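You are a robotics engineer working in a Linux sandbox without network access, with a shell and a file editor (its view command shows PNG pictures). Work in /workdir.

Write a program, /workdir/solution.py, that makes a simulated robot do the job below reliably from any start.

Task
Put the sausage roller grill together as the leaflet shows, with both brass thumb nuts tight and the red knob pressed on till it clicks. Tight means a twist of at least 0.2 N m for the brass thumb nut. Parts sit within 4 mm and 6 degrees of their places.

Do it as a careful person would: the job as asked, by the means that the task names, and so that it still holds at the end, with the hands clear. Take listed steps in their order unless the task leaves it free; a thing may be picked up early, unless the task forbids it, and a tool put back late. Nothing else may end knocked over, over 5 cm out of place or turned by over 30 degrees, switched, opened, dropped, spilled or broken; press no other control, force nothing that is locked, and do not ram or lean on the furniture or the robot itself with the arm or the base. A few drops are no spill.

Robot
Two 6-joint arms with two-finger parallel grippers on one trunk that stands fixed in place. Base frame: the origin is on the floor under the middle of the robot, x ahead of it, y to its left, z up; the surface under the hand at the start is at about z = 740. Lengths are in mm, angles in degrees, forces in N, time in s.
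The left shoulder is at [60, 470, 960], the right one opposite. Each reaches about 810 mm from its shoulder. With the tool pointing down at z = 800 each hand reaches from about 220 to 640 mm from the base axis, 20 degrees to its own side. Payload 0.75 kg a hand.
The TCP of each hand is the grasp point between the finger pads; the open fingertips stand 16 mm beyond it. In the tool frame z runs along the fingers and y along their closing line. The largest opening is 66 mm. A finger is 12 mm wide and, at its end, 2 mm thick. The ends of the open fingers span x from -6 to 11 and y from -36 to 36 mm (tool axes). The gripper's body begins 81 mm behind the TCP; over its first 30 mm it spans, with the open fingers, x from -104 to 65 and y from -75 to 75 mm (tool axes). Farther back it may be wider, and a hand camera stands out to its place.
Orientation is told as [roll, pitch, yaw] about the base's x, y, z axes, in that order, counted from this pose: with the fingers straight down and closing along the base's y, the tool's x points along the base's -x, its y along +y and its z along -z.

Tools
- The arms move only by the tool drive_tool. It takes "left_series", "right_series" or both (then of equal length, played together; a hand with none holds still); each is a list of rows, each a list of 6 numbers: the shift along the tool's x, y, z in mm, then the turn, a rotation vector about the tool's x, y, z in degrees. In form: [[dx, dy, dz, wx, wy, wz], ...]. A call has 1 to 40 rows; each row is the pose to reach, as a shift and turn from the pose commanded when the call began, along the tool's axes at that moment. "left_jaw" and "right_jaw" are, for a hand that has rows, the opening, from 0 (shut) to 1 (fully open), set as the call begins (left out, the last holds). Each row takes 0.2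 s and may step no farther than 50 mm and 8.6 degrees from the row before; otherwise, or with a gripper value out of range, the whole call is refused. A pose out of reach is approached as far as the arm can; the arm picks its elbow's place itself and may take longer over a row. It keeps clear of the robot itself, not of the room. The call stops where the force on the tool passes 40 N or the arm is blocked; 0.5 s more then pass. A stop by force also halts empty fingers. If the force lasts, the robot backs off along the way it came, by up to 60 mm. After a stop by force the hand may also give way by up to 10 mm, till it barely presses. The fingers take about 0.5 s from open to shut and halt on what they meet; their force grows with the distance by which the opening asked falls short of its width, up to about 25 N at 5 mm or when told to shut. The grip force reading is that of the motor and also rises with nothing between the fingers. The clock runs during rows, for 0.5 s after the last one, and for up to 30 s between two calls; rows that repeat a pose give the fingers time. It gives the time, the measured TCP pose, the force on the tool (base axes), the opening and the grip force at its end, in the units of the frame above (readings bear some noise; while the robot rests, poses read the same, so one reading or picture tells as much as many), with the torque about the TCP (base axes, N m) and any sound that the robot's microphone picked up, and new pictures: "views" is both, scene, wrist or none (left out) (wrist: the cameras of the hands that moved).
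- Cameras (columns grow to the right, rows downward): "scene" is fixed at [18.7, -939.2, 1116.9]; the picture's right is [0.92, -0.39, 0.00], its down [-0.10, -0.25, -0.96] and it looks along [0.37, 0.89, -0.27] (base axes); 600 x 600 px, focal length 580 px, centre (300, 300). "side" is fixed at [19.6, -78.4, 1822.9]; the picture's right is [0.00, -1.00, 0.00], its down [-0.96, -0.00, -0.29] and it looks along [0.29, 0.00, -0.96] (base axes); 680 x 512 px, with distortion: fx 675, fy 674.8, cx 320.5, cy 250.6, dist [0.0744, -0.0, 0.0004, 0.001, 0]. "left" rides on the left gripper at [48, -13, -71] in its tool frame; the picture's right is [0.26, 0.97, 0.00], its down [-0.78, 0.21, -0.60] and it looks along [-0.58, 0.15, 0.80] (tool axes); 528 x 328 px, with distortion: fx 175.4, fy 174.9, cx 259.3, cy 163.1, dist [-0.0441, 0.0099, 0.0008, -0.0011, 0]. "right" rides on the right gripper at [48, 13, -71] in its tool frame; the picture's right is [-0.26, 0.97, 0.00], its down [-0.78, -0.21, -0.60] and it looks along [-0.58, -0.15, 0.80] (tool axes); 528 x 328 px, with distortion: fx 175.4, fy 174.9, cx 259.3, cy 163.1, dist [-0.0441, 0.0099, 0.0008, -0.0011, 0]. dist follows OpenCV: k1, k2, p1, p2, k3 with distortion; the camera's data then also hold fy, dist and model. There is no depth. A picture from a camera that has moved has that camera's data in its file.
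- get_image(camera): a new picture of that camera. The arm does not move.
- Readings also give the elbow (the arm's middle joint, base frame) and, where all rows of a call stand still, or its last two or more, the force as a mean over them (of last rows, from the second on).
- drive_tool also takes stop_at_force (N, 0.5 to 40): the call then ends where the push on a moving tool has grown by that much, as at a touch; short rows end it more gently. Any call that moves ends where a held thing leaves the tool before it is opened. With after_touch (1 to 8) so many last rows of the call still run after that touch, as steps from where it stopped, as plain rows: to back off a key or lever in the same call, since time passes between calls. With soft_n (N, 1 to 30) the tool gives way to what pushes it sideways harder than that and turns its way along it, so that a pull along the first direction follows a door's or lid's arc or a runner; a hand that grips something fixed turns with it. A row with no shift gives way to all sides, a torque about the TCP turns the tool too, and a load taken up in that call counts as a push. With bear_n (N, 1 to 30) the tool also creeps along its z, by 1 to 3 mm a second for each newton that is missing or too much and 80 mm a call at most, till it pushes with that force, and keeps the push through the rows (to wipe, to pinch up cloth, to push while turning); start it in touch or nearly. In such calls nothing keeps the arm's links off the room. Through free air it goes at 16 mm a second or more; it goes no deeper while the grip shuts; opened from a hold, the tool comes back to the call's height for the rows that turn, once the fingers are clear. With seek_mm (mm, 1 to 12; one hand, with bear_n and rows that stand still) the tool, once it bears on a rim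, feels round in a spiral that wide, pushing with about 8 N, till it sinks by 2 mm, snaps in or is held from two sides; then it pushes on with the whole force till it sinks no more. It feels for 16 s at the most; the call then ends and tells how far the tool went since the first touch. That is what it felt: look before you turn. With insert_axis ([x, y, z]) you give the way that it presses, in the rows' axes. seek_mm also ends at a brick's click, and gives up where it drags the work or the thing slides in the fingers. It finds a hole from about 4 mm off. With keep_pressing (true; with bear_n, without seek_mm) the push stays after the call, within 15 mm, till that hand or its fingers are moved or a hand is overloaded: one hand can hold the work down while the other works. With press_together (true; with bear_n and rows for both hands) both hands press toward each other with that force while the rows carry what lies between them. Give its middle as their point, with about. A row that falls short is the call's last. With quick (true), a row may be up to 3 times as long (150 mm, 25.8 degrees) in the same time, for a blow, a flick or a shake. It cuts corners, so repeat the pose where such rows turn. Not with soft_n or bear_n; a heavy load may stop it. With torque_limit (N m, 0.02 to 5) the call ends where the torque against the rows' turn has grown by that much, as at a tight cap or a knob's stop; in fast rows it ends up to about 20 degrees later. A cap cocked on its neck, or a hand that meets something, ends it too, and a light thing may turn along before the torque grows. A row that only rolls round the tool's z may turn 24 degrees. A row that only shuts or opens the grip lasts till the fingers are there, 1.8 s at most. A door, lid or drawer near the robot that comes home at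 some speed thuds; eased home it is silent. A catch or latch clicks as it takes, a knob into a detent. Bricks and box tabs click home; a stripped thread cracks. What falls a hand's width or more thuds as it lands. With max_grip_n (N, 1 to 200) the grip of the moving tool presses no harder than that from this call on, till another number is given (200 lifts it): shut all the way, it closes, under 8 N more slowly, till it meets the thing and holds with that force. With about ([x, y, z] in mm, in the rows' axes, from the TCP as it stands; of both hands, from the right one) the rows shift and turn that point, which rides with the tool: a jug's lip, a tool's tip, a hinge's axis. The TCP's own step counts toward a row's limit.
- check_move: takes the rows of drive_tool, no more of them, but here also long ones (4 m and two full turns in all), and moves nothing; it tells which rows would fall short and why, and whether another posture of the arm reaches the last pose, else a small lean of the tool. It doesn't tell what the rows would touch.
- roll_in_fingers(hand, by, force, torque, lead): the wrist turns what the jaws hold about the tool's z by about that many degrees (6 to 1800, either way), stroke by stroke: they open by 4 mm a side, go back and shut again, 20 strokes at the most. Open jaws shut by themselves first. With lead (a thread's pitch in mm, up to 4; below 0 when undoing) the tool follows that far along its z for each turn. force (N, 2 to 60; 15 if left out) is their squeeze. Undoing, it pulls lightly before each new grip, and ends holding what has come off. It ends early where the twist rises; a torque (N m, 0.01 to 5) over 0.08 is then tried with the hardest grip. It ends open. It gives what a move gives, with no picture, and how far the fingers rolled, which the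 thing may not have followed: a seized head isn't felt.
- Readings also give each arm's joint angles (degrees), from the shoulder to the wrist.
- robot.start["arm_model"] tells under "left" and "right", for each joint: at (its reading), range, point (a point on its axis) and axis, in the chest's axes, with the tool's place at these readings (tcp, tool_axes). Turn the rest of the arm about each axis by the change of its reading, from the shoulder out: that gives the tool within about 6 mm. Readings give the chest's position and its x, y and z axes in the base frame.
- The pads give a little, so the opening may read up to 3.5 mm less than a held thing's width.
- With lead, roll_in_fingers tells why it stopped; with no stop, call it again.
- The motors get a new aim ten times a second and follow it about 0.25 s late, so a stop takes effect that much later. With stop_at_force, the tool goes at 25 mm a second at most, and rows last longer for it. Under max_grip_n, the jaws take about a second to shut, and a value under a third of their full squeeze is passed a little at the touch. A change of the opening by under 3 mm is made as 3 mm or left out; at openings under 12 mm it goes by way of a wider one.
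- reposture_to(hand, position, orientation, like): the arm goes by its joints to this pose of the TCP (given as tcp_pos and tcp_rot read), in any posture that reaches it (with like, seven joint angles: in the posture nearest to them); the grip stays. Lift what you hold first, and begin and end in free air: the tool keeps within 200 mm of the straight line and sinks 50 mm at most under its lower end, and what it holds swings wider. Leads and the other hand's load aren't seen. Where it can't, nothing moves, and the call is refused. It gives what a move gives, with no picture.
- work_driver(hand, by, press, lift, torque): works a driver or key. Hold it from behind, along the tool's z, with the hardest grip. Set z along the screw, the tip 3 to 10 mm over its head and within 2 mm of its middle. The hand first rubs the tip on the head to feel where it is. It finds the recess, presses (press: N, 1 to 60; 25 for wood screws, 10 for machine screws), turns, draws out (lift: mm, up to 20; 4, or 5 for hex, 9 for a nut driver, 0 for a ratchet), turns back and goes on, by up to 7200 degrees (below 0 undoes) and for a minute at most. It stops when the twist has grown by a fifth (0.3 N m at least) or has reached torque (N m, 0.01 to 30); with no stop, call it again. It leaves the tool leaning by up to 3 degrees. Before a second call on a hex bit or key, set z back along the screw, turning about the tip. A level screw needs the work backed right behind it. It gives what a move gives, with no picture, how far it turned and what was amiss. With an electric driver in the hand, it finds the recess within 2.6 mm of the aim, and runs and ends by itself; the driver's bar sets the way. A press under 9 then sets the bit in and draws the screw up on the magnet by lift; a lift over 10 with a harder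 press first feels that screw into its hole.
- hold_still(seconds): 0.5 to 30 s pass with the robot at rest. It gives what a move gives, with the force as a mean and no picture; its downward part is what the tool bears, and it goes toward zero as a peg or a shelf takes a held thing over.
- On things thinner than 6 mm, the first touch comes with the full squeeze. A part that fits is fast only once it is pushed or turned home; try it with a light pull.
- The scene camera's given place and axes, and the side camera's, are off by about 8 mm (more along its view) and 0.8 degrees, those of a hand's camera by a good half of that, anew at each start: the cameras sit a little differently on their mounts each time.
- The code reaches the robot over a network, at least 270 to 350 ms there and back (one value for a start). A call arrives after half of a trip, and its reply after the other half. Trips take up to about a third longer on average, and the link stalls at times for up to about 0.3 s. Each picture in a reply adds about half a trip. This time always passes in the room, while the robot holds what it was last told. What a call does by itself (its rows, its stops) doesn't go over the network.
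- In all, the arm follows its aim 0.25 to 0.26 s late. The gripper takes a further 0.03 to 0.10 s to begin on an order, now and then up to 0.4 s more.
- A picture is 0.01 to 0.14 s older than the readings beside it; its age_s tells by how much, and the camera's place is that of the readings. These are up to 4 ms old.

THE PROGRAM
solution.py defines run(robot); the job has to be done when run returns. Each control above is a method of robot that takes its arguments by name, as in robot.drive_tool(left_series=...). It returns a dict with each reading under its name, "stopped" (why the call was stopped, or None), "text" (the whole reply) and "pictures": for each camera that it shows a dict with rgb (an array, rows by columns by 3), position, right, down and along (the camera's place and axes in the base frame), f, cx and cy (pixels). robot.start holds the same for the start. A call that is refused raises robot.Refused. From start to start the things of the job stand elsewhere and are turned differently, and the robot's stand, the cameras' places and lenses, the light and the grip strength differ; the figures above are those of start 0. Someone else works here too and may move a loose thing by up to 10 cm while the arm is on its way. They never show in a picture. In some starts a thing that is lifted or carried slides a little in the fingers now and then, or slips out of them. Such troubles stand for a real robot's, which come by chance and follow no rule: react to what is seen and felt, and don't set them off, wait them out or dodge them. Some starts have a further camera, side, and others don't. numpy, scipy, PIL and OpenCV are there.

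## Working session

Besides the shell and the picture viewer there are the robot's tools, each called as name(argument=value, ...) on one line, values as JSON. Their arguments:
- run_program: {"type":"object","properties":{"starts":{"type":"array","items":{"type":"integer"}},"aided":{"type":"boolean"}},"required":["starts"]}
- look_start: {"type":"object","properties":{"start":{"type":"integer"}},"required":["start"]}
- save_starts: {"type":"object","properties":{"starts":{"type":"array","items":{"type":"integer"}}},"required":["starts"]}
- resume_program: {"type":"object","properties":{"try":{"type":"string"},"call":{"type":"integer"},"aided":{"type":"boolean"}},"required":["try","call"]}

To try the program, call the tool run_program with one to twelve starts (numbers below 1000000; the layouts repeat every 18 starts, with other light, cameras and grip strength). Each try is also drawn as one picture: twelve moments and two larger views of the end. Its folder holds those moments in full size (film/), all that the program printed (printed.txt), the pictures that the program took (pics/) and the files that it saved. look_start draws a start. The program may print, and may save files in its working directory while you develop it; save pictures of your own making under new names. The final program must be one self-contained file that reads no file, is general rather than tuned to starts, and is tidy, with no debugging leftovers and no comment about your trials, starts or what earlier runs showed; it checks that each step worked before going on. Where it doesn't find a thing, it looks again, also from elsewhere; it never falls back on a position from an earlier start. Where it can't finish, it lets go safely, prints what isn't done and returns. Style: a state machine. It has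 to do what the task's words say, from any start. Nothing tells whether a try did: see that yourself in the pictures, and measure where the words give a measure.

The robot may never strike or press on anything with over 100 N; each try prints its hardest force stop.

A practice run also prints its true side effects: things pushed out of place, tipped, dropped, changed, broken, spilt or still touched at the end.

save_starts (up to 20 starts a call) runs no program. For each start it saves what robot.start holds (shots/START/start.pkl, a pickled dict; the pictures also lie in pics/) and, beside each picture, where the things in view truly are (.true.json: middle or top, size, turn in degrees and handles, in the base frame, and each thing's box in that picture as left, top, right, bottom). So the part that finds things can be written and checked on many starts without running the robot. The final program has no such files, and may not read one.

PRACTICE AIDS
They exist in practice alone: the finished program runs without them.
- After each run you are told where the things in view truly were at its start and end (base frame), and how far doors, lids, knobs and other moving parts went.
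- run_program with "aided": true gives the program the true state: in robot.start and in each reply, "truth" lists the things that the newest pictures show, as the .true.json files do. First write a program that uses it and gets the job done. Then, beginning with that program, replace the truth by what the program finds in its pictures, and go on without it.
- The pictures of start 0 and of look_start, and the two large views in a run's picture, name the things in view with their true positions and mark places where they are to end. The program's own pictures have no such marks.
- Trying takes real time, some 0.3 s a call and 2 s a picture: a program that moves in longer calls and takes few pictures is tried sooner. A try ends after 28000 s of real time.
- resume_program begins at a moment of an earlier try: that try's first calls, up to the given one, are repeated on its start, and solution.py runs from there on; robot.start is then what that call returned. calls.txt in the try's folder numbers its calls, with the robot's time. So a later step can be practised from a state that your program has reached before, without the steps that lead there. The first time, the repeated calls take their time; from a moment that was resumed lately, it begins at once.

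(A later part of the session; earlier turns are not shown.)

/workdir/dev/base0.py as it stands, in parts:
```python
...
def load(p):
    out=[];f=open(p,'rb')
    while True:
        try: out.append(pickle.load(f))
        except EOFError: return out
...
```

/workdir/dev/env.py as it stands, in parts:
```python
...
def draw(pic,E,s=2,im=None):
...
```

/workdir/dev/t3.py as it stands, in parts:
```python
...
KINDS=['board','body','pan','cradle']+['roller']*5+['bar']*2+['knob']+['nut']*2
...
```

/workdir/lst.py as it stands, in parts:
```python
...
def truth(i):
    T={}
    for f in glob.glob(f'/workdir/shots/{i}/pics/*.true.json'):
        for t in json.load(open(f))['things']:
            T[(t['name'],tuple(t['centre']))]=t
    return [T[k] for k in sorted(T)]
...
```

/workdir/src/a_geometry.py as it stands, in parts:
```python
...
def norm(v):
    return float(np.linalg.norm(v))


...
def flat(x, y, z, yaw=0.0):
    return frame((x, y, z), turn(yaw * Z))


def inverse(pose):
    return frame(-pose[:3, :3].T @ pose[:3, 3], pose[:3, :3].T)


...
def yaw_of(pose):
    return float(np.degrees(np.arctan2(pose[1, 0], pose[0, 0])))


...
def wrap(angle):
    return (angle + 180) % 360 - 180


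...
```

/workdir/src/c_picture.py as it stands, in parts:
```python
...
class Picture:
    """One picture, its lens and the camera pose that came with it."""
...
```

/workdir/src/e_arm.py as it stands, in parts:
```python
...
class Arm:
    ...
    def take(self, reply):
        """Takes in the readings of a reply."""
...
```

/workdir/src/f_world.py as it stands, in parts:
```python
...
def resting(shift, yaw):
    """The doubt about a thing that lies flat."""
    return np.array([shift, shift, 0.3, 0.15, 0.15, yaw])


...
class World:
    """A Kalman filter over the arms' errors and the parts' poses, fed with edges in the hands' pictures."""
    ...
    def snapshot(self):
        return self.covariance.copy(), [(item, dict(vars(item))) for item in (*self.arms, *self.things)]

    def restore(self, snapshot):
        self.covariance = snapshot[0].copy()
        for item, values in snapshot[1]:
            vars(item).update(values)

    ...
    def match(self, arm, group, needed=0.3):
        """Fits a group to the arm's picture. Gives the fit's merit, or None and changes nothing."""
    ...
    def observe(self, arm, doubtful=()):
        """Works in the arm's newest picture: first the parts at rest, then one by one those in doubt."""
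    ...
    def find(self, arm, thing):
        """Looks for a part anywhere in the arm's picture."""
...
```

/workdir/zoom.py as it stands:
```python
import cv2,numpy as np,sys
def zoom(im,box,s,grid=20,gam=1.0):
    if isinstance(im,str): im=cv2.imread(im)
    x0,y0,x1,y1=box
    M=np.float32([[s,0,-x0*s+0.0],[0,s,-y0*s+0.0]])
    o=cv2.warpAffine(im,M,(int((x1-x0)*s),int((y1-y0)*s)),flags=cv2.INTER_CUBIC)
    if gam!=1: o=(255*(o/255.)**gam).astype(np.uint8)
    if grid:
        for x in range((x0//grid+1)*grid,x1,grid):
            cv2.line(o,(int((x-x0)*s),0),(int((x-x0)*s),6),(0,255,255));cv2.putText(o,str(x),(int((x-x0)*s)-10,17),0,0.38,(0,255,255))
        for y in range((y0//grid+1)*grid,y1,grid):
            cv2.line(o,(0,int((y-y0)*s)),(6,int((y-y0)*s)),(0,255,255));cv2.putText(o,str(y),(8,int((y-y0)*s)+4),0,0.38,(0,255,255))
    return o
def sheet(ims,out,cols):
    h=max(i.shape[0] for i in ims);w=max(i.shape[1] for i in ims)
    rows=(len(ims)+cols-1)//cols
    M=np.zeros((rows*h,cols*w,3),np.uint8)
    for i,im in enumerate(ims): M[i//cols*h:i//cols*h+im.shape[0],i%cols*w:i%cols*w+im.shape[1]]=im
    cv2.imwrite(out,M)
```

```bash
cd /workdir && cat src/f_world.py dev/env.py dev/t3.py lst.py
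```

```text
# ---------------------------------------------------------------- what is known of the world

JOINT_DOUBT = [1.2, 0.8, 0.8, 3.5, 2.5, 3.0]
BASE_DOUBT = [4.0, 4.0, 2.5, 0.5, 0.5, 0.3]
SLACK_DOUBT = np.array([0.7, 0.7, 0.6, 0.25, 0.25, 0.15])
MOUNT_DOUBT = [3.0, 3.0, 3.0, 0.3, 0.3, 0.3]
CHART_ORIGIN, CHART_CELLS, CELL = np.array([160.0, -720.0]), (160, 350), 4.0
# For each kind: height of its origin, inset of its probes, the yaws to try and the yaws that look alike.
SEARCH = {"board": (BOARD_TOP, 14, range(-90, 90, 2), (0,)),
          "body": (BOARD_TOP, 6, range(-90, 90, 4), (0, 90, 180, 270)),
          "pan": (BOARD_TOP, 4, range(-180, 180, 4), (0,)),
          "cradle": (BOARD_TOP, 4, range(-90, 90, 3), (0,)),
          "roller": (BOARD_TOP + CRADLE_HEIGHT, 3, range(-90, 90, 4), (0,)),
          "bar": (BOARD_TOP, 3, range(-90, 90, 3), (0,)),
          "nut": (BOARD_TOP, 3, (0,), (0,)),
          "knob": (BOARD_TOP, 3, (0,), (0,))}


def resting(shift, yaw):
    """The doubt about a thing that lies flat."""
    return np.array([shift, shift, 0.3, 0.15, 0.15, yaw])


def carried(basis, start, end):
    """A twist about the point start, told about the point end."""
    return np.r_[basis[:3] + np.cross(basis[3:].T * RAD, end - start).T, basis[3:]]


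def probes(kind):
    """Spots on a part's top just inside its outline, and spots just outside it: x, y, z, material, sign."""
    things = [(SHAPES["roller"], seat) for seat in SEATS] if kind == "cradle" else [(SHAPES[kind], np.eye(4))]
    inset, eye = SEARCH[kind][1], 1e5 * Z
    half = np.abs(SHAPES[kind].points[:, :2]).max(0) + inset + 12
    grid = np.stack(np.meshgrid(*(np.arange(-h, h, 2.0) for h in half), [0], indexing="ij"), -1)[:, :, 0]
    depth, material, _ = (a.reshape(grid.shape[:2]) for a in cast_all(things, eye, unit(grid.reshape(-1, 3) - eye)))
    height, main = np.maximum(1e5 - depth, -20), np.bincount(material[material > 0]).argmax()
    inward, outward = (2 * cv2.distanceTransform(m.astype(np.uint8), cv2.DIST_L2, 3) for m in (material > 0, material == 0))
    groups = [(np.abs(inward - inset - 2) <= 2) & (material == main), (inward >= inset) & (material != main)]
    groups = [np.c_[grid[g][:, :2], height[g], material[g], np.ones(g.sum())] for g in groups]
    ring, nearby = np.abs(outward - inset - 3) <= 2, cv2.dilate(height, np.ones((inset + 7, inset + 7)))
    groups.append(np.c_[grid[ring][:, :2], nearby[ring], np.tile([main, -1], (ring.sum(), 1))])
    shuffle = np.random.default_rng(0).permutation
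    return np.concatenate([shuffle(group)[:count] for group, count in zip(groups, (60, 16, 60))])


class Thing:
    """A part, whose pose is kept in the frame of whatever holds it: an arm, another part or the room."""

    def __init__(self, kind, slot):
        self.kind, self.shape, self.slot = kind, SHAPES[kind], slot
        self.local, self.holder, self.known = np.eye(4), None, False
        self.agreement, self.seen = 0.0, 0

    @property
    def pose(self):
        return self.local if self.holder is None else self.holder.pose @ self.local

    @property
    def position(self):
        return self.pose[:3, 3]


class World:
    """A Kalman filter over the arms' errors and the parts' poses, fed with edges in the hands' pictures."""

    def __init__(self, arms, kinds):
        self.arms = arms
        for index, arm in enumerate(arms):
            arm.slot = 24 * index
        self.things = [Thing(kind, 24 * len(arms) + 6 * index) for index, kind in enumerate(kinds)]
        doubts = np.r_[np.tile(np.r_[JOINT_DOUBT, BASE_DOUBT, SLACK_DOUBT, MOUNT_DOUBT], len(arms)), np.ones(6 * len(kinds))]
        self.covariance = np.diag(doubts ** 2)
        self.probes = {kind: probes(kind) for kind in set(kinds)}

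    def all(self, kind):
        return [thing for thing in self.things if thing.kind == kind]

    def known(self):
        return [thing for thing in self.things if thing.known]

    def basis(self, item):
        """The twist of a part or a tool, about its origin, for each number of the state."""
        basis = np.zeros((6, len(self.covariance)))
        if isinstance(item, Arm):
            pose, rates = forward(item.base, item.joints + item.offsets)
            basis[:, item.slot:item.slot + 18] = np.c_[rates, carried(np.eye(6), item.base[:3, 3], pose[:3, 3]), np.eye(6)]
        elif item is not None:
            holder = np.eye(4) if item.holder is None else item.holder.pose
            basis = carried(self.basis(item.holder), holder[:3, 3], item.position)
            basis[:, item.slot:item.slot + 6] = np.kron(np.eye(2), holder[:3, :3])
        return basis

    def correct(self, step):
        for arm in self.arms:
            offsets, base, slack, mount = step[arm.slot:arm.slot + 24].reshape(4, 6)
            arm.offsets, arm.slack = arm.offsets + offsets, arm.slack + slack
            arm.base, arm.mount = nudged(arm.base, base), nudged(arm.mount, mount)
        for thing in self.things:
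            thing.local = nudged(thing.local, step[thing.slot:thing.slot + 6])

    def snapshot(self):
        return self.covariance.copy(), [(item, dict(vars(item))) for item in (*self.arms, *self.things)]

    def restore(self, snapshot):
        self.covariance = snapshot[0].copy()
        for item, values in snapshot[1]:
            vars(item).update(values)

    def put(self, thing, pose, doubt, holder=None):
        """Starts afresh with a part's pose, given in the frame of its holder."""
        span = slice(thing.slot, thing.slot + 6)
        self.covariance[span], self.covariance[:, span] = 0, 0
        thing.local, thing.holder, thing.known = pose, holder, True
        self.loosen(thing, doubt)

    def loosen(self, thing, doubt):
        """Allows for a part having moved, along the axes of its holder."""
        span = slice(thing.slot, thing.slot + 6)
        self.covariance[span, span] += np.diag(np.square(doubt))

    def attach(self, thing, holder):
        """From now on the part moves with another holder."""
        pose, outer = thing.pose, np.eye(4) if holder is None else holder.pose
        relative = self.basis(thing) - carried(self.basis(holder), outer[:3, 3], pose[:3, 3])
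        change = np.eye(len(self.covariance))
        change[thing.slot:thing.slot + 6] = np.kron(np.eye(2), outer[:3, :3].T) @ relative
        self.covariance = change @ self.covariance @ change.T
        thing.local, thing.holder = inverse(outer) @ pose, holder

    def age(self, arm):
        """What the joint offsets do not explain fades as the arm moves on."""
        moved = difference(arm.reading, arm.seen_from)
        keep = 0.9 * np.exp(-norm(moved[:3]) / 200 - norm(moved[3:]) / 120)
        span = slice(arm.slot + 12, arm.slot + 18)
        self.covariance[span] *= keep
        self.covariance[:, span] *= keep
        self.covariance[span, span] += np.diag(SLACK_DOUBT ** 2 * (1 - keep ** 2))
        arm.slack, arm.seen_from = arm.slack * keep, arm.reading

    def scenery(self):
        """Shape, pose and owner of all that may be in view."""
        return ([(thing.shape, thing.pose, thing) for thing in self.known()]
                + [(shape, pose, arm) for arm in self.arms for shape, pose in arm.outfit()])

    def edges(self, arm, group):
        """The edges of some parts or fingers in the arm's picture, and how they shift with the state."""
        scene = [entry for entry in self.scenery() if entry[0] is not HAND or entry[2] is not arm]
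        wanted = [i for i, (shape, _, owner) in enumerate(scene) if owner in group and shape is not HAND]
        edges = Edges(arm.picture, arm.camera, [entry[:2] for entry in scene], wanted)
        eye = carried(self.basis(arm), arm.pose[:3, 3], arm.camera[:3, 3])
        eye[:, arm.slot + 18:arm.slot + 24] = np.kron(np.eye(2), arm.pose[:3, :3])
        rates = -edges.jacobian(arm.camera[:3, 3]) @ eye
        for index in np.unique(edges.owner):
            owner, rows = scene[index][2], edges.owner == index
            rates[rows] += edges.jacobian(owner.pose[:3, 3])[rows] @ self.basis(owner)
        edges.owners = np.array([entry[2] for entry in scene], object)[edges.owner]
        return edges, rates

    def match(self, arm, group, needed=0.3):
        """Fits a group to the arm's picture. Gives the fit's merit, or None and changes nothing."""
        before = self.snapshot()
        values, vectors = np.linalg.eigh(self.covariance)
        root = vectors * np.sqrt(np.maximum(values, 1e-10))
        moved, reach = np.zeros(len(root)), None
        for thing in group:
            thing.seen, thing.agreement = 0, 0.0
        while True:
            edges, rates = self.edges(arm, group)
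            if len(rates) < 8:
                self.restore(before)
                return None
            rates = rates @ root
            first = reach is None
            reach = np.clip(2.5 * np.percentile(np.linalg.norm(rates, axis=1), 85) + 2, 4, 36) if first else max(4, reach / 3)
            strength, ways = np.linalg.eigh(rates.T @ rates / len(rates))
            ways = ways[:, strength > min(strength[-1] / 2, (0.4 if reach > 4 else 0.02) ** 2)]
            edges.search(arm.picture, reach)
            step, gained = edges.solve(rates @ ways, -moved @ ways, np.eye(ways.shape[1]), np.geomspace(reach / 3.5, 0.8, 8),
                                       starts=int(min(120, reach ** 2 / 4)) if first and reach > 4 else 1)
            moved += ways @ step
            self.correct(root @ ways @ step)
            if reach <= 4:
                break
        worth = np.where(edges.telling, 1.0, 0.25)
        report = [(item, worth[edges.owners == item].sum(), (worth * edges.weight)[edges.owners == item].sum()) for item in group]
        fits = (worth @ edges.weight) / worth.sum() >= needed
        if fits:
            spread = root @ ways
            self.covariance -= spread @ (np.eye(len(gained)) - np.linalg.inv(np.eye(len(gained)) + gained)) @ spread.T
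        else:
            self.restore(before)
        for item, seen, agreed in report:
            item.seen, item.agreement = seen, agreed / max(seen, 1e-6)
        self.last_edges = edges
        return worth @ (edges.weight - 0.4) - moved @ moved if fits else None

    def observe(self, arm, doubtful=()):
        """Works in the arm's newest picture: first the parts at rest, then one by one those in doubt."""
        self.age(arm)
        if not any(thing.holder is arm for thing in self.things):
            self.match(arm, [arm])
        settled = [thing for thing in self.known() if thing not in doubtful]
        for group in [settled] * bool(settled) + [[thing] for thing in doubtful]:
            self.match(arm, group)

    def candidates(self, arm, thing, count):
        """The places where the colours in the arm's picture suit a part best, as (x, y, yaw)."""
        picture, camera = arm.picture, arm.camera
        height, _, yaws, _ = SEARCH[thing.kind]
        coarse = np.stack(np.meshgrid(np.arange(2, picture.width, 4), np.arange(2, picture.height, 4)), -1)
        scene = [(shape, pose) for shape, pose, owner in self.scenery() if owner is not thing and shape is not HAND]
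        behind = cast_all(scene, camera[:3, 3], picture.rays(coarse.reshape(-1, 2)) @ camera[:3, :3].T)[1]

        @functools.cache
        def votes(material):
            telling = (behind == BLUE) | ((behind == NOTHING) & (material != STEEL))
            telling = cv2.resize(telling.reshape(coarse.shape[:2]).astype(np.float32), (picture.width, picture.height))
            return np.where(picture.looks_like(material), telling, -telling)

        cells = CHART_ORIGIN + CELL * np.indices(CHART_CELLS).reshape(2, -1).T
        pad = int(np.linalg.norm(self.probes[thing.kind][:, :2], axis=1).max() / CELL) + 2

        @functools.cache
        def chart(material, z):
            local = apply(inverse(camera), np.c_[cells, np.full(len(cells), z)])
            pixels = picture.project(local)
            layer = picture.read(votes(material), pixels.reshape(*CHART_CELLS, 2))
            return np.pad(layer * (picture.shows(pixels) & (local[:, 2] > 0)).reshape(CHART_CELLS), pad)

        @functools.cache
        def evidence(material, z, sign):
            return chart(material, z) if sign > 0 else -np.minimum(chart(material, z), chart(material, BOARD_TOP))

        probes, scores = self.probes[thing.kind], np.zeros((len(yaws), *CHART_CELLS), np.float32)
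        for score, yaw in zip(scores, yaws):
            corners = np.rint(probes[:, :3] @ turn(yaw * Z).T / CELL).astype(int) + pad
            for (i, j, _), (_, _, z, material, sign) in zip(corners, probes):
                layer = evidence(int(material), height + 6 * round(z / 6), sign)
                score += layer[i:i + CHART_CELLS[0], j:j + CHART_CELLS[1]] / len(probes)
        best, found = scores.max(0), []
        board = self.all("board")[0]
        if board.known:
            beyond = np.abs(apply(inverse(board.pose), np.c_[cells, 0 * cells[:, 0]])[:, :2]) - BOARD_HALF
            best[beyond.max(1).reshape(CHART_CELLS) > (90 if thing.kind in ("nut", "knob", "bar") else 0)] = -1
        for _ in range(count):
            i, j = np.unravel_index(cv2.blur(best, (3, 3)).argmax(), CHART_CELLS)
            found.append((float(best[i, j]), *(CHART_ORIGIN + CELL * np.array([i, j])), yaws[scores[:, i, j].argmax()]))
            best[max(i - 5, 0):i + 6, max(j - 5, 0):j + 6] = -1
        return found

    def find(self, arm, thing):
        """Looks for a part anywhere in the arm's picture."""
        thing.known = False
        before, best = self.snapshot(), (0, None)
        height, inset, _, alike = SEARCH[thing.kind]
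        found = self.candidates(arm, thing, 3)
        for (score, x, y, yaw), extra in itertools.product(found, alike):
            if score > max(0.3, found[0][0] - 0.1):
                self.put(thing, flat(x, y, height, yaw + extra), resting(3 + inset, 3.0))
                merit = self.match(arm, [thing], needed=0.45)
                if merit is not None and merit > best[0]:
                    best = merit, self.snapshot()
                self.restore(before)
        self.restore(best[1] or before)
        return thing.known
import sys,glob,pickle,time,os
sys.path[:0]=['/workdir','/workdir/dev']
from base0 import load,Rec,pose as read_pose,down
from zoom import zoom,sheet
for f in sorted(glob.glob('/workdir/src/[a-z]_*.py')): exec(compile(open(f).read(),f,'exec'))
np.set_printoptions(precision=2,suppress=True,linewidth=200)
def draw(pic,E,s=2,im=None):
    if im is None: im=cv2.resize(np.clip(pic.rgb,0,255).astype(np.uint8)[...,::-1],None,fx=s,fy=s,interpolation=cv2.INTER_CUBIC)
    if E is None: return im
    w=getattr(E,'weight',np.ones(len(E.pixels)))
    for p,n,ww,t in zip(E.pixels,E.normals,w,E.telling):
        q=(p+.5)*s-.5;d=np.array([-n[1],n[0]])*s*.8
        cv2.line(im,tuple(((q-d)*8).astype(int)),tuple(((q+d)*8).astype(int)),((0,255,0) if t else (255,255,0)) if ww>.4 else (0,0,255),1,cv2.LINE_AA,3)
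    return im
from env import *
from lst import truth
KINDS=['board','body','pan','cradle']+['roller']*5+['bar']*2+['knob']+['nut']*2
def overlay(W,A,s=1.3):
    E,_=W.edges(A,W.known()+[A]);E.search(A.picture,4);E.weight=E.weigh(np.zeros(len(E.points)),1.)[0];return draw(A.picture,E,s)
def compare(W,tr):
    b=W.all('board')[0];tb=[t for t in tr if 'board' in t['name']][0];M=flat(*tb['centre'][:2],752,tb['yaw']+90)@inverse(b.pose);out=''
    for t in W.things:
        if not t.known: out+=f' {t.kind}:?';continue
        c=[x for x in tr if {'roller':'steel'}.get(t.kind,t.kind) in x['name']];P=M@t.pose
        p=apply(P,(-11.8,0,0)) if t.kind=='pan' else P[:3,3];x=min(c,key=lambda x:norm(x['centre'][:2]-p[:2]));d=p[:2]-x['centre'][:2]
        a=wrap(yaw_of(P)-x['yaw']-90);a=a if t.kind in('body','pan') else 0 if t.kind in('nut','knob') else wrap(2*a)/2
        if norm(d)>2.5 or abs(a)>1.5: out+=f' {t.kind}:{d[0]:.1f},{d[1]:.1f},{a:.0f}'
    return out
if __name__=='__main__':
  ims=[]
  for s in map(int,sys.argv[1:]):
    L=load(f'../runs/011_start{s}/log.pkl')
    class R: start=L[0][2]
    arms={h:Arm(R,h) for h in('left','right')};W=World(list(arms.values()),KINDS)
    for n,k,r in L[1:]:
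        h='left' if 'left_series' in k else 'right';A=arms[h];t0=time.time()
        for a in arms.values(): a.take(r)
        A.picture=Picture(r['pictures'][h]);W.observe(A);new=[]
        for kind in dict.fromkeys(KINDS):
            for t in W.all(kind):
                if not t.known:
                    if not W.find(A,t): break
                    new.append(f'{kind[:2]}{t.agreement:.2f}')
        print(s,h[0],round(time.time()-t0,1),*new)
        ims.append(overlay(W,A))
    print('   ',compare(W,truth(s)))
  sheet(ims[:6],'../tmp/a.png',3)
import json,pickle,glob,sys
import numpy as np
def truth(i):
    T={}
    for f in glob.glob(f'/workdir/shots/{i}/pics/*.true.json'):
        for t in json.load(open(f))['things']:
            T[(t['name'],tuple(t['centre']))]=t
    return [T[k] for k in sorted(T)]
if __name__=='__main__':
  for i in map(int,sys.argv[1:]):
    d=pickle.load(open(f'/workdir/shots/{i}/start.pkl','rb'))
    P=d['pictures']
    print('---',i,d['left_tcp_pos'],d['right_tcp_pos'],d['chest position'],P['scene']['position'],P['scene']['f'],P['scene']['rgb'].shape,P['left']['f'],P['left']['rgb'].shape,'side' in P and (P['side']['position'],P['side']['f']))
    for t in truth(i):
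        if 'steel' in t['name'] or 'leaflet' in t['name']: continue
        print('   ',t['name'][-8:],[int(x) for x in t['centre']],int(t['yaw']),t['tilt'] or '',end=';')
    print([(t['centre'],t['yaw']) for t in truth(i) if 'steel' in t['name']][::4])
```

View /workdir/start0/pics/000_scene.png

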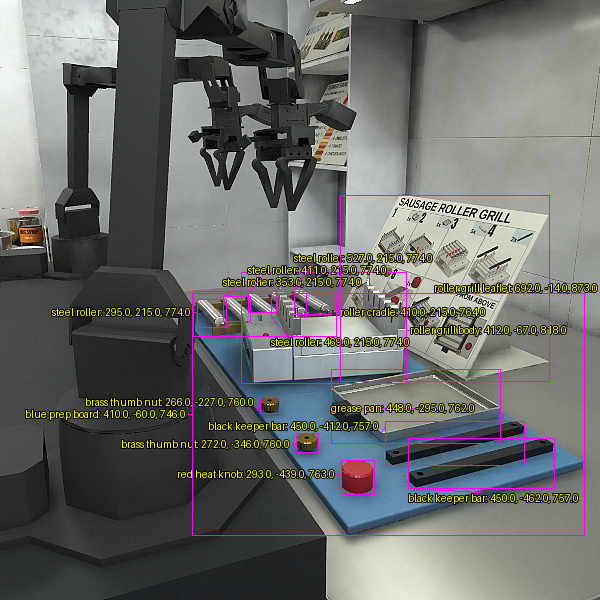

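View /workdir/start0/pics/000_side.png

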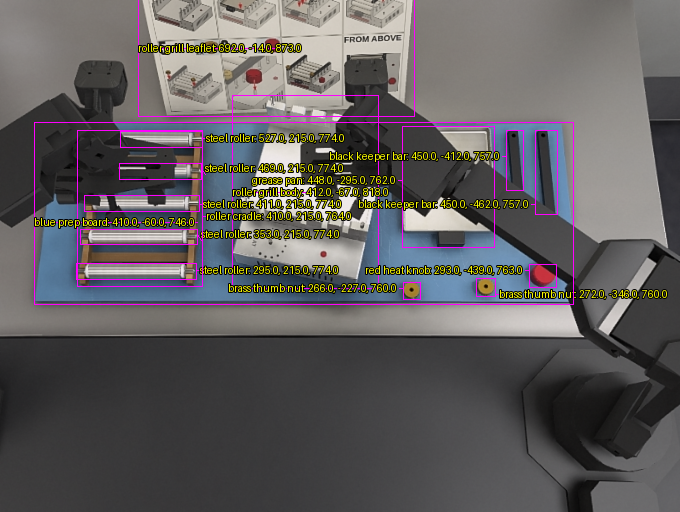

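```bash
cd /workdir && cat solution.py dev/base0.py zoom.py mont.py dev/t4.py; python3 lst.py 0 1 2 3 4 5 6 7 8 9 10 11 12 13 14 15 16 17 | cut -c1-520; ls runs
```

```text
import sys;sys.path.insert(0,'/workdir/dev')
from env import *
def run(robot):
    robot=Rec(robot)
    L,R=Arm(robot,'left'),Arm(robot,'right')
    for A,p,yaw,tilt in [(L,(300,300,1080),-15,15),(R,(270,-60,1100),15,18),(R,(300,-330,1060),15,12),(R,(370,-150,1050),15,0),(R,(370,-420,1000),15,0),(L,(370,250,1000),-15,0)]:
        T=frame(p,down(yaw,tilt))
        A.move(T,False,views='wrist')
import numpy as np, pickle, os, sys, time, cv2
from scipy.spatial.transform import Rotation as Rot
R0=np.diag([-1.,1,-1])
def mk(p,R):
    T=np.eye(4);T[:3,:3]=R;T[:3,3]=p;return T
def rpy(a): return Rot.from_euler('xyz',a,degrees=True).as_matrix()@R0
def pose(r,h): return mk(r[h+'_tcp_pos'],rpy(r[h+'_tcp_rot']))
def rv(v): return Rot.from_rotvec(v,degrees=True).as_matrix()
def torv(R): return Rot.from_matrix(R).as_rotvec(degrees=True)
def down(yaw=0,tilt=0,az=0):
    # tool leaning by tilt with tip pointing toward azimuth az
    a=np.radians(az)
    return rv(tilt*np.array([np.sin(a),-np.cos(a),0]))@rv([0,0,yaw])@R0
class Rec:
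    def __init__(s,robot):
        s.r=robot;s.start=robot.start;s.Refused=robot.Refused;s.f=open('log.pkl','wb');pickle.dump(('start',{},robot.start),s.f)
    def __getattr__(s,n):
        def f(**k):
            r=getattr(s.r,n)(**k);pickle.dump((n,k,r),s.f);s.f.flush();return r
        return f
def load(p):
    out=[];f=open(p,'rb')
    while True:
        try: out.append(pickle.load(f))
        except EOFError: return out
class H:
    def __init__(s,robot,h):
        s.robot=robot;s.h=h;s.r=robot.start;s.cmd=pose(s.r,h)
    def rep(s,T):
        a=Rot.from_matrix(T[:3,:3]@R0).as_euler('xyz',degrees=True)
        s.r=s.robot.reposture_to(hand=s.h,position=T[:3,3].tolist(),orientation=a.tolist());s.cmd=T.copy();return s.r
    def go(s,T,step=45,rstep=8,hold=0,**k):
        D=np.linalg.inv(s.cmd)@T;w=torv(D[:3,:3]);d=D[:3,3]
        n=int(max(1,np.ceil(np.linalg.norm(d)/step),np.ceil(np.linalg.norm(w)/rstep)))
        rows=[np.r_[d*i/n,w*i/n].tolist() for i in range(1,n+1)];rows+=[rows[-1]]*hold
        if 'jaw' in k: k[s.h+'_jaw']=k.pop('jaw')
        s.r=s.robot.drive_tool(**{s.h+'_series':rows},**k);s.cmd=T.copy();return s.r
    def show(s,tag=''):
        r=s.r;h=s.h
        print(tag,r['t'],r[h+'_tcp_pos'],r[h+'_tcp_rot'],'F',r[h+'_contact_force'],'w',r[h+'_gripper_width'],r[h+'_finger_force'],r['stopped'] or '')
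    def pic(s): return s.robot.get_image(camera=s.h)['pictures'][s.h]
import cv2,numpy as np,sys
def zoom(im,box,s,grid=20,gam=1.0):
    if isinstance(im,str): im=cv2.imread(im)
    x0,y0,x1,y1=box
    M=np.float32([[s,0,-x0*s+0.0],[0,s,-y0*s+0.0]])
    o=cv2.warpAffine(im,M,(int((x1-x0)*s),int((y1-y0)*s)),flags=cv2.INTER_CUBIC)
    if gam!=1: o=(255*(o/255.)**gam).astype(np.uint8)
    if grid:
        for x in range((x0//grid+1)*grid,x1,grid):
            cv2.line(o,(int((x-x0)*s),0),(int((x-x0)*s),6),(0,255,255));cv2.putText(o,str(x),(int((x-x0)*s)-10,17),0,0.38,(0,255,255))
        for y in range((y0//grid+1)*grid,y1,grid):
            cv2.line(o,(0,int((y-y0)*s)),(6,int((y-y0)*s)),(0,255,255));cv2.putText(o,str(y),(8,int((y-y0)*s)+4),0,0.38,(0,255,255))
    return o
def sheet(ims,out,cols):
    h=max(i.shape[0] for i in ims);w=max(i.shape[1] for i in ims)
    rows=(len(ims)+cols-1)//cols
    M=np.zeros((rows*h,cols*w,3),np.uint8)
    for i,im in enumerate(ims): M[i//cols*h:i//cols*h+im.shape[0],i%cols*w:i%cols*w+im.shape[1]]=im
    cv2.imwrite(out,M)
import sys,cv2,numpy as np
def mont(files,out,cols,scale=1.0,crop=None,labels=None):
    ims=[]
    for i,f in enumerate(files):
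        im=cv2.imread(f) if isinstance(f,str) else f
        if im is None: im=np.zeros((10,10,3),np.uint8)
        if crop: im=im[crop[1]:crop[3],crop[0]:crop[2]]
        im=cv2.resize(im,None,fx=scale,fy=scale,interpolation=cv2.INTER_CUBIC if scale>1 else cv2.INTER_AREA)
        cv2.putText(im,str(labels[i] if labels else i),(3,14),0,0.5,(0,255,255),1)
        ims.append(im)
    h=max(i.shape[0] for i in ims);w=max(i.shape[1] for i in ims)
    rows=(len(ims)+cols-1)//cols
    M=np.zeros((rows*h,cols*w,3),np.uint8)
    for i,im in enumerate(ims):
        M[i//cols*h:i//cols*h+im.shape[0],i%cols*w:i%cols*w+im.shape[1]]=im
    cv2.imwrite(out,M)
from t3 import *
ims=[]
for s in map(int,sys.argv[1:]):
    L=load(f'../runs/011_start{s}/log.pkl');tr=truth(s)
    class R: start=L[0][2]
    arms={h:Arm(R,h) for h in('left','right')};W=World(list(arms.values()),KINDS);B=W.all('board')[0]
    for i in (2,3,4,1,6):
        n,k,r=L[i];h='left' if 'left_series' in k else 'right';A=arms[h];t0=time.time()
        for a in arms.values(): a.take(r)
        A.picture=Picture(r['pictures'][h]);W.observe(A)
        if not B.known: W.find(A,B)
        tb=[t for t in tr if 'board' in t['name']][0];M=flat(*tb['centre'][:2],752,tb['yaw']+90)@inverse(B.pose)
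        o=f'{s} {h[0]} B{B.agreement:.2f}'
        for kind in ('cradle','body','pan','bar','knob','nut'):
            t=W.all(kind)[0];o+=f' | {kind[:2]}';snap=W.snapshot()
            for sc,x,y,yaw in W.candidates(A,t,3 if kind in('bar','nut') else 2):
                if sc<.2: continue
                p=apply(M,(x,y,752));d=min(norm(c['centre'][:2]-p[:2]) for c in tr if kind in c['name']);ag=[]
                for ex in SEARCH[kind][3]:
                    W.put(t,flat(x,y,752,yaw+ex),resting(3+SEARCH[kind][1],3));m=W.match(A,[t],0);ag.append((m or -99,t.agreement));W.restore(snap)
                o+=f" {'T' if d<25 else 'f'}{sc*100:.0f}/"+','.join(f'{a*100:.0f}' for m,a in sorted(ag)[::-1][:2])
        print(o)
        if i in (2,1): ims.append(overlay(W,A,1))
sheet(ims,'../tmp/a.png',4)
--- 0 [314.1, 162.2, 1052.5] [324.6, -137.7, 1041.3] [0.1, 0.2, 960.1] [  18.7 -939.2 1116.9] 580.2 (600, 600, 3) 175.4 (328, 528, 3) (array([  19.6,  -78.4, 1822.9]), 675.0)
    eper bar [450, -462, 757] -90 ;    eper bar [450, -412, 757] -90 ;    ep board [410, -60, 746] -90 ;    humb nut [266, -227, 760] -48 ;    humb nut [272, -346, 760] 149 ;    ease pan [448, -295, 762] -90 ;    eat knob [293, -439, 763] -131 ;    r cradle [410, 215, 764] -90 ;    ill body [412, -67, 818] 167 ;[([295.0, 215.0, 774.0], -90.0), ([527.0, 215.0, 774.0], -90.0)]
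--- 1 [266.5, 111.6, 1086.4] [277.4, -78.7, 1065.3] [-0.0, -0.0, 960.0] [  29.   727.8 1151.9] 707.4 (600, 600, 3) 175.4 (328, 528, 3) (array([ 146.3, -212.9, 1815.3]), 581.7)
    eper bar [550, -462, 757] -90 ;    eper bar [550, -412, 757] -90 ;    ep board [510, -60, 746] -90 ;    humb nut [362, -126, 760] 179 ;    humb nut [366, -383, 760] -99 ;    ease pan [548, -295, 762] -90 ;    eat knob [370, -442, 763] -14 ;    r cradle [510, 215, 764] -90 ;    ill body [520, -61, 818] -90 ;[([395.0, 215.0, 774.0], -90.0), ([627.0, 215.0, 774.0], -90.0)]
--- 2 [319.2, 149.8, 1047.1] [326.8, -132.1, 1046.5] [0.1, 0.2, 960.0] [   8.2 -920.7 1272.8] 565.2 (600, 600, 3) 175.4 (328, 528, 3) (array([  69.9, -422.5, 2149.9]), 706.5)
    eper bar [500, -512, 757] -90 ;    eper bar [500, -462, 757] -90 ;    ep board [460, -110, 746] -90 ;    humb nut [290, -43, 752] -127 54;    humb nut [317, -406, 760] 131 ;    ease pan [498, -345, 762] -90 ;    eat knob [348, -477, 763] -113 ;    r cradle [460, 165, 764] -90 ;    ill body [470, -111, 818] -90 ;[([345.0, 165.0, 774.0], -90.0), ([577.0, 165.0, 774.0], -90.0)]
--- 3 [372.9, 186.9, 1017.4] [324.1, -139.8, 1026.7] [-0.2, 0.0, 960.1] [ 113.6  795.8 1074.8] 688.1 (600, 600, 3) 175.4 (328, 528, 3) (array([  63.7, -503.9, 2107.3]), 706.5)
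    eper bar [450, -419, 757] 87 ;    eper bar [489, -465, 757] -91 ;    ep board [456, -62, 746] -91 ;    humb nut [282, -82, 753] 88 90;    humb nut [333, -320, 760] -91 ;    ease pan [490, -298, 762] -91 ;    eat knob [331, -369, 763] -16 ;    r cradle [460, 213, 764] -91 ;    ill body [466, -63, 818] -91 ;[([345.0, 215.0, 774.0], -91.0), ([577.0, 211.0, 774.0], -91.0)]
--- 4 [278.8, 73.1, 1060.8] [393.7, -239.9, 1043.9] [-0.1, -0.1, 959.9] [  156.1 -1288.5  1446. ] 824.2 (600, 600, 3) 175.4 (328, 528, 3) (array([ 239.5, -326.2, 1844. ]), 528.2)
    eper bar [490, -513, 757] -90 ;    eper bar [599, -468, 757] -94 ;    ep board [451, -111, 746] -90 ;    humb nut [308, -251, 760] -76 ;    humb nut [352, -363, 760] 82 ;    ease pan [489, -346, 762] -90 ;    eat knob [338, -499, 763] -147 ;    r cradle [452, 164, 764] -90 ;    ill body [461, -111, 818] -90 ;[([337.0, 165.0, 774.0], -90.0), ([569.0, 164.0, 774.0], -90.0)]
--- 5 [370.8, 191.4, 990.4] [278.5, -74.8, 1048.5] [-0.1, 0.1, 959.9] [-301.4  574.8 1148.9] 625.4 (600, 600, 3) 175.4 (328, 528, 3) (array([  70.7, -266.6, 1814.8]), 590.4)
    eper bar [450, -462, 757] -90 ;    eper bar [450, -412, 757] -90 ;    ep board [410, -60, 746] -90 ;    humb nut [270, -159, 760] -76 ;    humb nut [292, -320, 760] -90 ;    ease pan [448, -295, 762] -90 ;    eat knob [312, -415, 763] -120 ;    r cradle [410, 215, 764] -90 ;    ill body [420, -61, 818] -90 ;[([295.0, 215.0, 774.0], -90.0), ([527.0, 215.0, 774.0], -90.0)]
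--- 6 [356.9, 217.4, 1065.0] [335.1, -108.2, 1021.6] [0.1, -0.1, 960.1] [  -4.8 -850.5 1262.4] 589.5 (600, 600, 3) 175.4 (328, 528, 3) (array([ 226. ,  -82. , 1849.2]), 573.5)
    eper bar [500, -462, 757] -90 ;    eper bar [500, -412, 757] -90 ;    ep board [460, -60, 746] -90 ;    humb nut [322, -138, 760] -174 ;    humb nut [341, -343, 760] -19 ;    ease pan [498, -295, 762] -90 ;    eat knob [345, -438, 763] 130 ;    r cradle [460, 215, 764] -90 ;    ill body [468, -72, 818] -90 ;[([345.0, 215.0, 774.0], -90.0), ([577.0, 215.0, 774.0], -90.0)]
--- 7 [339.8, 91.9, 989.0] [314.4, -160.3, 1064.7] [0.1, 0.0, 960.2] [ -36.3 -837.7 1239.6] 603.2 (600, 600, 3) 175.4 (328, 528, 3) (array([ 259.2,  -58.8, 1848.8]), 501.9)
    eper bar [550, -412, 757] -90 ;    eper bar [560, -458, 757] -100 ;    ep board [510, -60, 746] -90 ;    humb nut [384, -515, 754] -1 90;    humb nut [400, -335, 760] -63 ;    ease pan [548, -295, 762] -90 ;    eat knob [412, -413, 763] 171 ;    r cradle [510, 215, 764] -90 ;    ill body [520, -61, 818] -90 ;[([395.0, 215.0, 774.0], -90.0), ([627.0, 215.0, 774.0], -90.0)]
--- 8 [370.5, 191.5, 1018.0] [275.1, -86.8, 1071.6] [0.1, -0.0, 960.0] [   29.9 -1637.1  1595.2] 824.2 (600, 600, 3) 175.4 (328, 528, 3) (array([  -9.6, -201.1, 2162. ]), 706.5)
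    eper bar [500, -500, 757] -90 ;    eper bar [500, -450, 757] -90 ;    ep board [458, -99, 746] -90 ;    humb nut [305, -124, 760] -12 ;    humb nut [349, -380, 760] 51 ;    ease pan [497, -333, 762] -90 ;    eat knob [325, -507, 763] 36 ;    r cradle [457, 176, 764] -90 ;    ill body [468, -99, 818] -90 ;[([341.0, 176.0, 774.0], -90.0), ([573.0, 177.0, 774.0], -90.0)]
--- 9 [346.1, 233.6, 1073.1] [347.2, -59.8, 988.9] [0.1, 0.1, 960.1] [ 194.8  793.9 1268. ] 599.7 (600, 600, 3) 175.4 (328, 528, 3) (array([ 632.5, -228. , 2179.8]), 645.3)
    eper bar [550, -412, 757] -90 ;    eper bar [550, -362, 757] -90 ;    ep board [510, -10, 746] -90 ;    humb nut [374, -342, 760] -152 ;    humb nut [377, -103, 760] -84 ;    ease pan [548, -245, 762] -90 ;    eat knob [407, -406, 763] -86 ;    r cradle [510, 265, 764] -90 ;    ill body [520, -11, 818] -90 ;[([395.0, 265.0, 774.0], -90.0), ([627.0, 265.0, 774.0], -90.0)]
--- 10 [323.0, 142.4, 1033.3] [331.7, -118.7, 991.1] [-0.0, -0.1, 960.1] [-168.9  467.6 1301.9] 656.4 (600, 600, 3) 175.4 (328, 528, 3) (array([ 255.4, -111.2, 1846. ]), 613.6)
    eper bar [552, -463, 757] -90 ;    eper bar [553, -513, 757] -90 ;    ep board [509, -111, 746] -90 ;    humb nut [381, 9, 760] 5 ;    humb nut [405, -506, 760] -64 ;    ease pan [549, -346, 762] -90 ;    eat knob [390, -377, 763] 43 ;    r cradle [507, 164, 764] -90 ;    ill body [533, -95, 818] 80 ;[([392.0, 163.0, 774.0], -90.0), ([624.0, 165.0, 774.0], -90.0)]
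--- 11 [315.7, 157.8, 1053.3] [339.6, -93.7, 990.2] [0.0, 0.0, 960.0] [ -129.  -1598.5  1415.4] 824.2 (600, 600, 3) 175.4 (328, 528, 3) (array([ 510.4, -206.3, 1842.9]), 468.6)
    eper bar [491, -463, 757] -90 ;    eper bar [500, -412, 757] -90 ;    ep board [460, -60, 746] -90 ;    humb nut [320, -235, 760] -142 ;    humb nut [342, -320, 760] -90 ;    ease pan [498, -295, 762] -90 ;    eat knob [345, -395, 763] -90 ;    r cradle [460, 215, 764] -90 ;    ill body [438, -54, 818] 26 ;[([345.0, 215.0, 774.0], -90.0), ([577.0, 215.0, 774.0], -90.0)]
--- 12 [325.8, 136.8, 1044.0] [339.7, -96.5, 1036.3] [-0.2, -0.0, 959.9] [  75.9  771.2 1192.4] 594.4 (600, 600, 3) 175.4 (328, 528, 3) (array([ 367.8,  157. , 2190.6]), 706.5)
    eper bar [432, -400, 757] 88 ;    eper bar [450, -462, 757] -89 ;    ep board [403, -61, 746] -89 ;    humb nut [269, -178, 760] -132 ;    humb nut [289, -322, 760] -89 ;    ease pan [445, -295, 762] -89 ;    eat knob [294, -397, 763] -89 ;    r cradle [399, 214, 764] -89 ;    ill body [413, -61, 818] -89 ;[([284.0, 213.0, 774.0], -89.0), ([516.0, 216.0, 774.0], -89.0)]
--- 13 [329.4, 127.1, 1055.0] [340.2, -93.6, 1043.2] [-0.0, 0.1, 960.0] [ 663.   741.  1132.6] 638.7 (600, 600, 3) 175.4 (328, 528, 3) (array([ 148.3, -245.3, 1835.6]), 593.7)
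    eper bar [475, -494, 757] -91 ;    eper bar [573, -451, 757] 84 ;    ep board [442, -91, 746] -91 ;    humb nut [299, -56, 760] 137 ;    humb nut [403, -443, 760] -102 ;    ease pan [476, -327, 762] -91 ;    eat knob [333, -473, 763] -53 ;    r cradle [448, 183, 764] -91 ;    ill body [452, -92, 818] -91 ;[([332.0, 186.0, 774.0], -91.0), ([564.0, 181.0, 774.0], -91.0)]
--- 14 [334.3, 112.4, 1019.4] [381.3, -168.6, 991.0] [-0.0, 0.2, 960.0] [  39.9 -903.7 1309.4] 593.0 (600, 600, 3) 175.4 (328, 528, 3) (array([ 606.2, -170.1, 1830.9]), 570.9)
    eper bar [500, -512, 757] -90 ;    eper bar [500, -462, 757] -90 ;    ep board [460, -110, 746] -90 ;    humb nut [306, -284, 760] 27 ;    humb nut [342, -370, 760] -90 ;    ease pan [498, -345, 762] -90 ;    eat knob [345, -445, 763] -90 ;    r cradle [460, 165, 764] -90 ;    ill body [478, -78, 818] 11 ;[([345.0, 165.0, 774.0], -90.0), ([577.0, 165.0, 774.0], -90.0)]
--- 15 [324.9, 137.3, 1021.3] [318.0, -152.7, 1061.5] [-0.1, -0.1, 960.0] [-237.   506.1 1268.2] 562.1 (600, 600, 3) 175.4 (328, 528, 3) (array([ 391.9, -285.8, 1857.4]), 509.4)
    eper bar [500, -512, 757] -90 ;    eper bar [500, -462, 757] -90 ;    ep board [460, -110, 746] -90 ;    humb nut [306, -206, 760] -54 ;    humb nut [339, -498, 760] -157 ;    ease pan [498, -345, 762] -90 ;    eat knob [320, -426, 763] -163 ;    r cradle [460, 165, 764] -90 ;    ill body [470, -111, 818] -90 ;[([345.0, 165.0, 774.0], -90.0), ([577.0, 165.0, 774.0], -90.0)]
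--- 16 [339.4, 94.8, 990.7] [365.9, -200.1, 1014.6] [0.1, -0.1, 960.0] [-483.9  637.1 1315.5] 824.2 (600, 600, 3) 175.4 (328, 528, 3) (array([ 242.4, -137.3, 1846.1]), 560.4)
    eper bar [550, -562, 757] -90 ;    eper bar [550, -512, 757] -90 ;    ep board [510, -160, 746] -90 ;    humb nut [341, -169, 752] -151 59;    humb nut [376, -427, 760] -146 ;    ease pan [548, -395, 762] -90 ;    eat knob [365, -501, 763] 44 ;    r cradle [510, 115, 764] -90 ;    ill body [534, -161, 818] -93 ;[([395.0, 115.0, 774.0], -90.0), ([627.0, 115.0, 774.0], -90.0)]
--- 17 [407.4, 414.5, 1095.9] [287.7, 5.8, 988.4] [-0.0, 0.1, 959.9] [ 144.2  891.3 1166.4] 582.3 (600, 600, 3) 175.4 (328, 528, 3) (array([ 217.8, -286.3, 1790.9]), 481.0)
    eper bar [482, -340, 757] -91 ;    eper bar [507, -289, 757] 91 ;    ep board [447, 63, 746] -91 ;    humb nut [311, -13, 760] -92 ;    humb nut [338, -283, 760] 130 ;    ease pan [483, -173, 762] -91 ;    eat knob [335, -344, 763] -62 ;    r cradle [451, 338, 764] -91 ;    ill body [457, 62, 818] -91 ;[([335.0, 339.0, 774.0], -91.0), ([567.0, 336.0, 774.0], -91.0)]
002_start1
003_start5
004_start5
005_start1
005_start15
005_start23
005_start6
006_start6
007_start15
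007_start6
008_start6
009_start15
010_start0
010_start10
010_start13
010_start17
010_start2
010_start7
011_start0
011_start10
011_start17
011_start7
```

```bash
cd /workdir/dev && cat > t5.py <<'EOF'
from t3 import *
ims=[]
for s in map(int,sys.argv[1:]):
    L=load(f'../runs/011_start{s}/log.pkl');tr=truth(s)
    class R: start=L[0][2]
    arms={h:Arm(R,h) for h in('left','right')};W=World(list(arms.values()),KINDS);B=W.all('board')[0]
    for i in (2,3,4):
        n,k,r=L[i];h='left' if 'left_series' in k else 'right';A=arms[h];t0=time.time()
        for a in arms.values(): a.take(r)
        A.picture=Picture(r['pictures'][h]);W.observe(A)
        if not B.known: W.find(A,B)
        if not B.known: continue
        tb=[t for t in tr if 'board' in t['name']][0];M=flat(*tb['centre'][:2],752,tb['yaw']+90)@inverse(B.pose)
        for kind in ('pan',):
            t=W.all(kind)[0]
            if not t.known: W.find(A,t)
        if i==3: continue
        t=W.all('body')[0];snap=W.snapshot();c=[c for c in tr if 'body' in c['name']][0];res=[]
        P=inverse(M)@flat(*c['centre'][:2],752,c['yaw']+90)
        for yaw in range(0,360,15):
            W.put(t,flat(P[0,3]+15,P[1,3]-15,752,yaw+5),resting(20,6));m=W.match(A,[t],0);Q=M@t.pose
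            res.append((m or -99,t.agreement,norm(Q[:2,3]-c['centre'][:2]),wrap(yaw_of(Q)-c['yaw']-90)));W.restore(snap)
        res.sort(reverse=True)
        W.put(t,P,resting(2,1));m=W.match(A,[t],0)
        print(s,i,round(time.time()-t0,1),f'true {m:.0f}/{t.agreement:.2f} |',*[f'{m:.0f}/{a:.2f} d{d:.0f} a{y:.0f};' for m,a,d,y in res[:4]])
        ims+=[draw(A.picture,None,1.5),draw(A.picture,W.last_edges,1.5)] if i==4 else [];W.restore(snap)
sheet(ims,'../tmp/a.png',2)
EOF
export OMP_NUM_THREADS=1 OPENBLAS_NUM_THREADS=1; python3 t5.py 0 7 10 17
```

```text
0 4 1.3 true -5/0.00 | 0/0.43 d25 a39; -3/0.02 d21 a12; -4/0.01 d22 a-168; -6/0.28 d24 a30;
7 2 1.8 true 8/0.47 | 12/0.48 d11 a-1; 8/0.48 d11 a-1; -5/0.42 d8 a3; -18/0.25 d32 a89;
7 4 1.4 true 22/0.51 | 20/0.51 d2 a0; 18/0.51 d3 a-0; -19/0.28 d32 a90; -26/0.22 d7 a-176;
10 2 2.0 true -0/0.41 | -3/0.39 d3 a-2; -5/0.41 d3 a-1; -20/0.27 d15 a-11; -29/0.18 d24 a-64;
10 4 1.4 true 12/0.47 | 12/0.48 d1 a-1; 6/0.48 d3 a-1; -26/0.24 d17 a11; -28/0.22 d32 a-91;
17 2 1.9 true 12/0.45 | 11/0.45 d4 a0; 10/0.45 d6 a-1; 0/0.42 d6 a179; -12/0.35 d37 a90;
17 4 1.3 true 2/0.41 | 1/0.41 d1 a0; -0/0.41 d2 a-0; -19/0.30 d5 a178; -24/0.27 d15 a179;
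```

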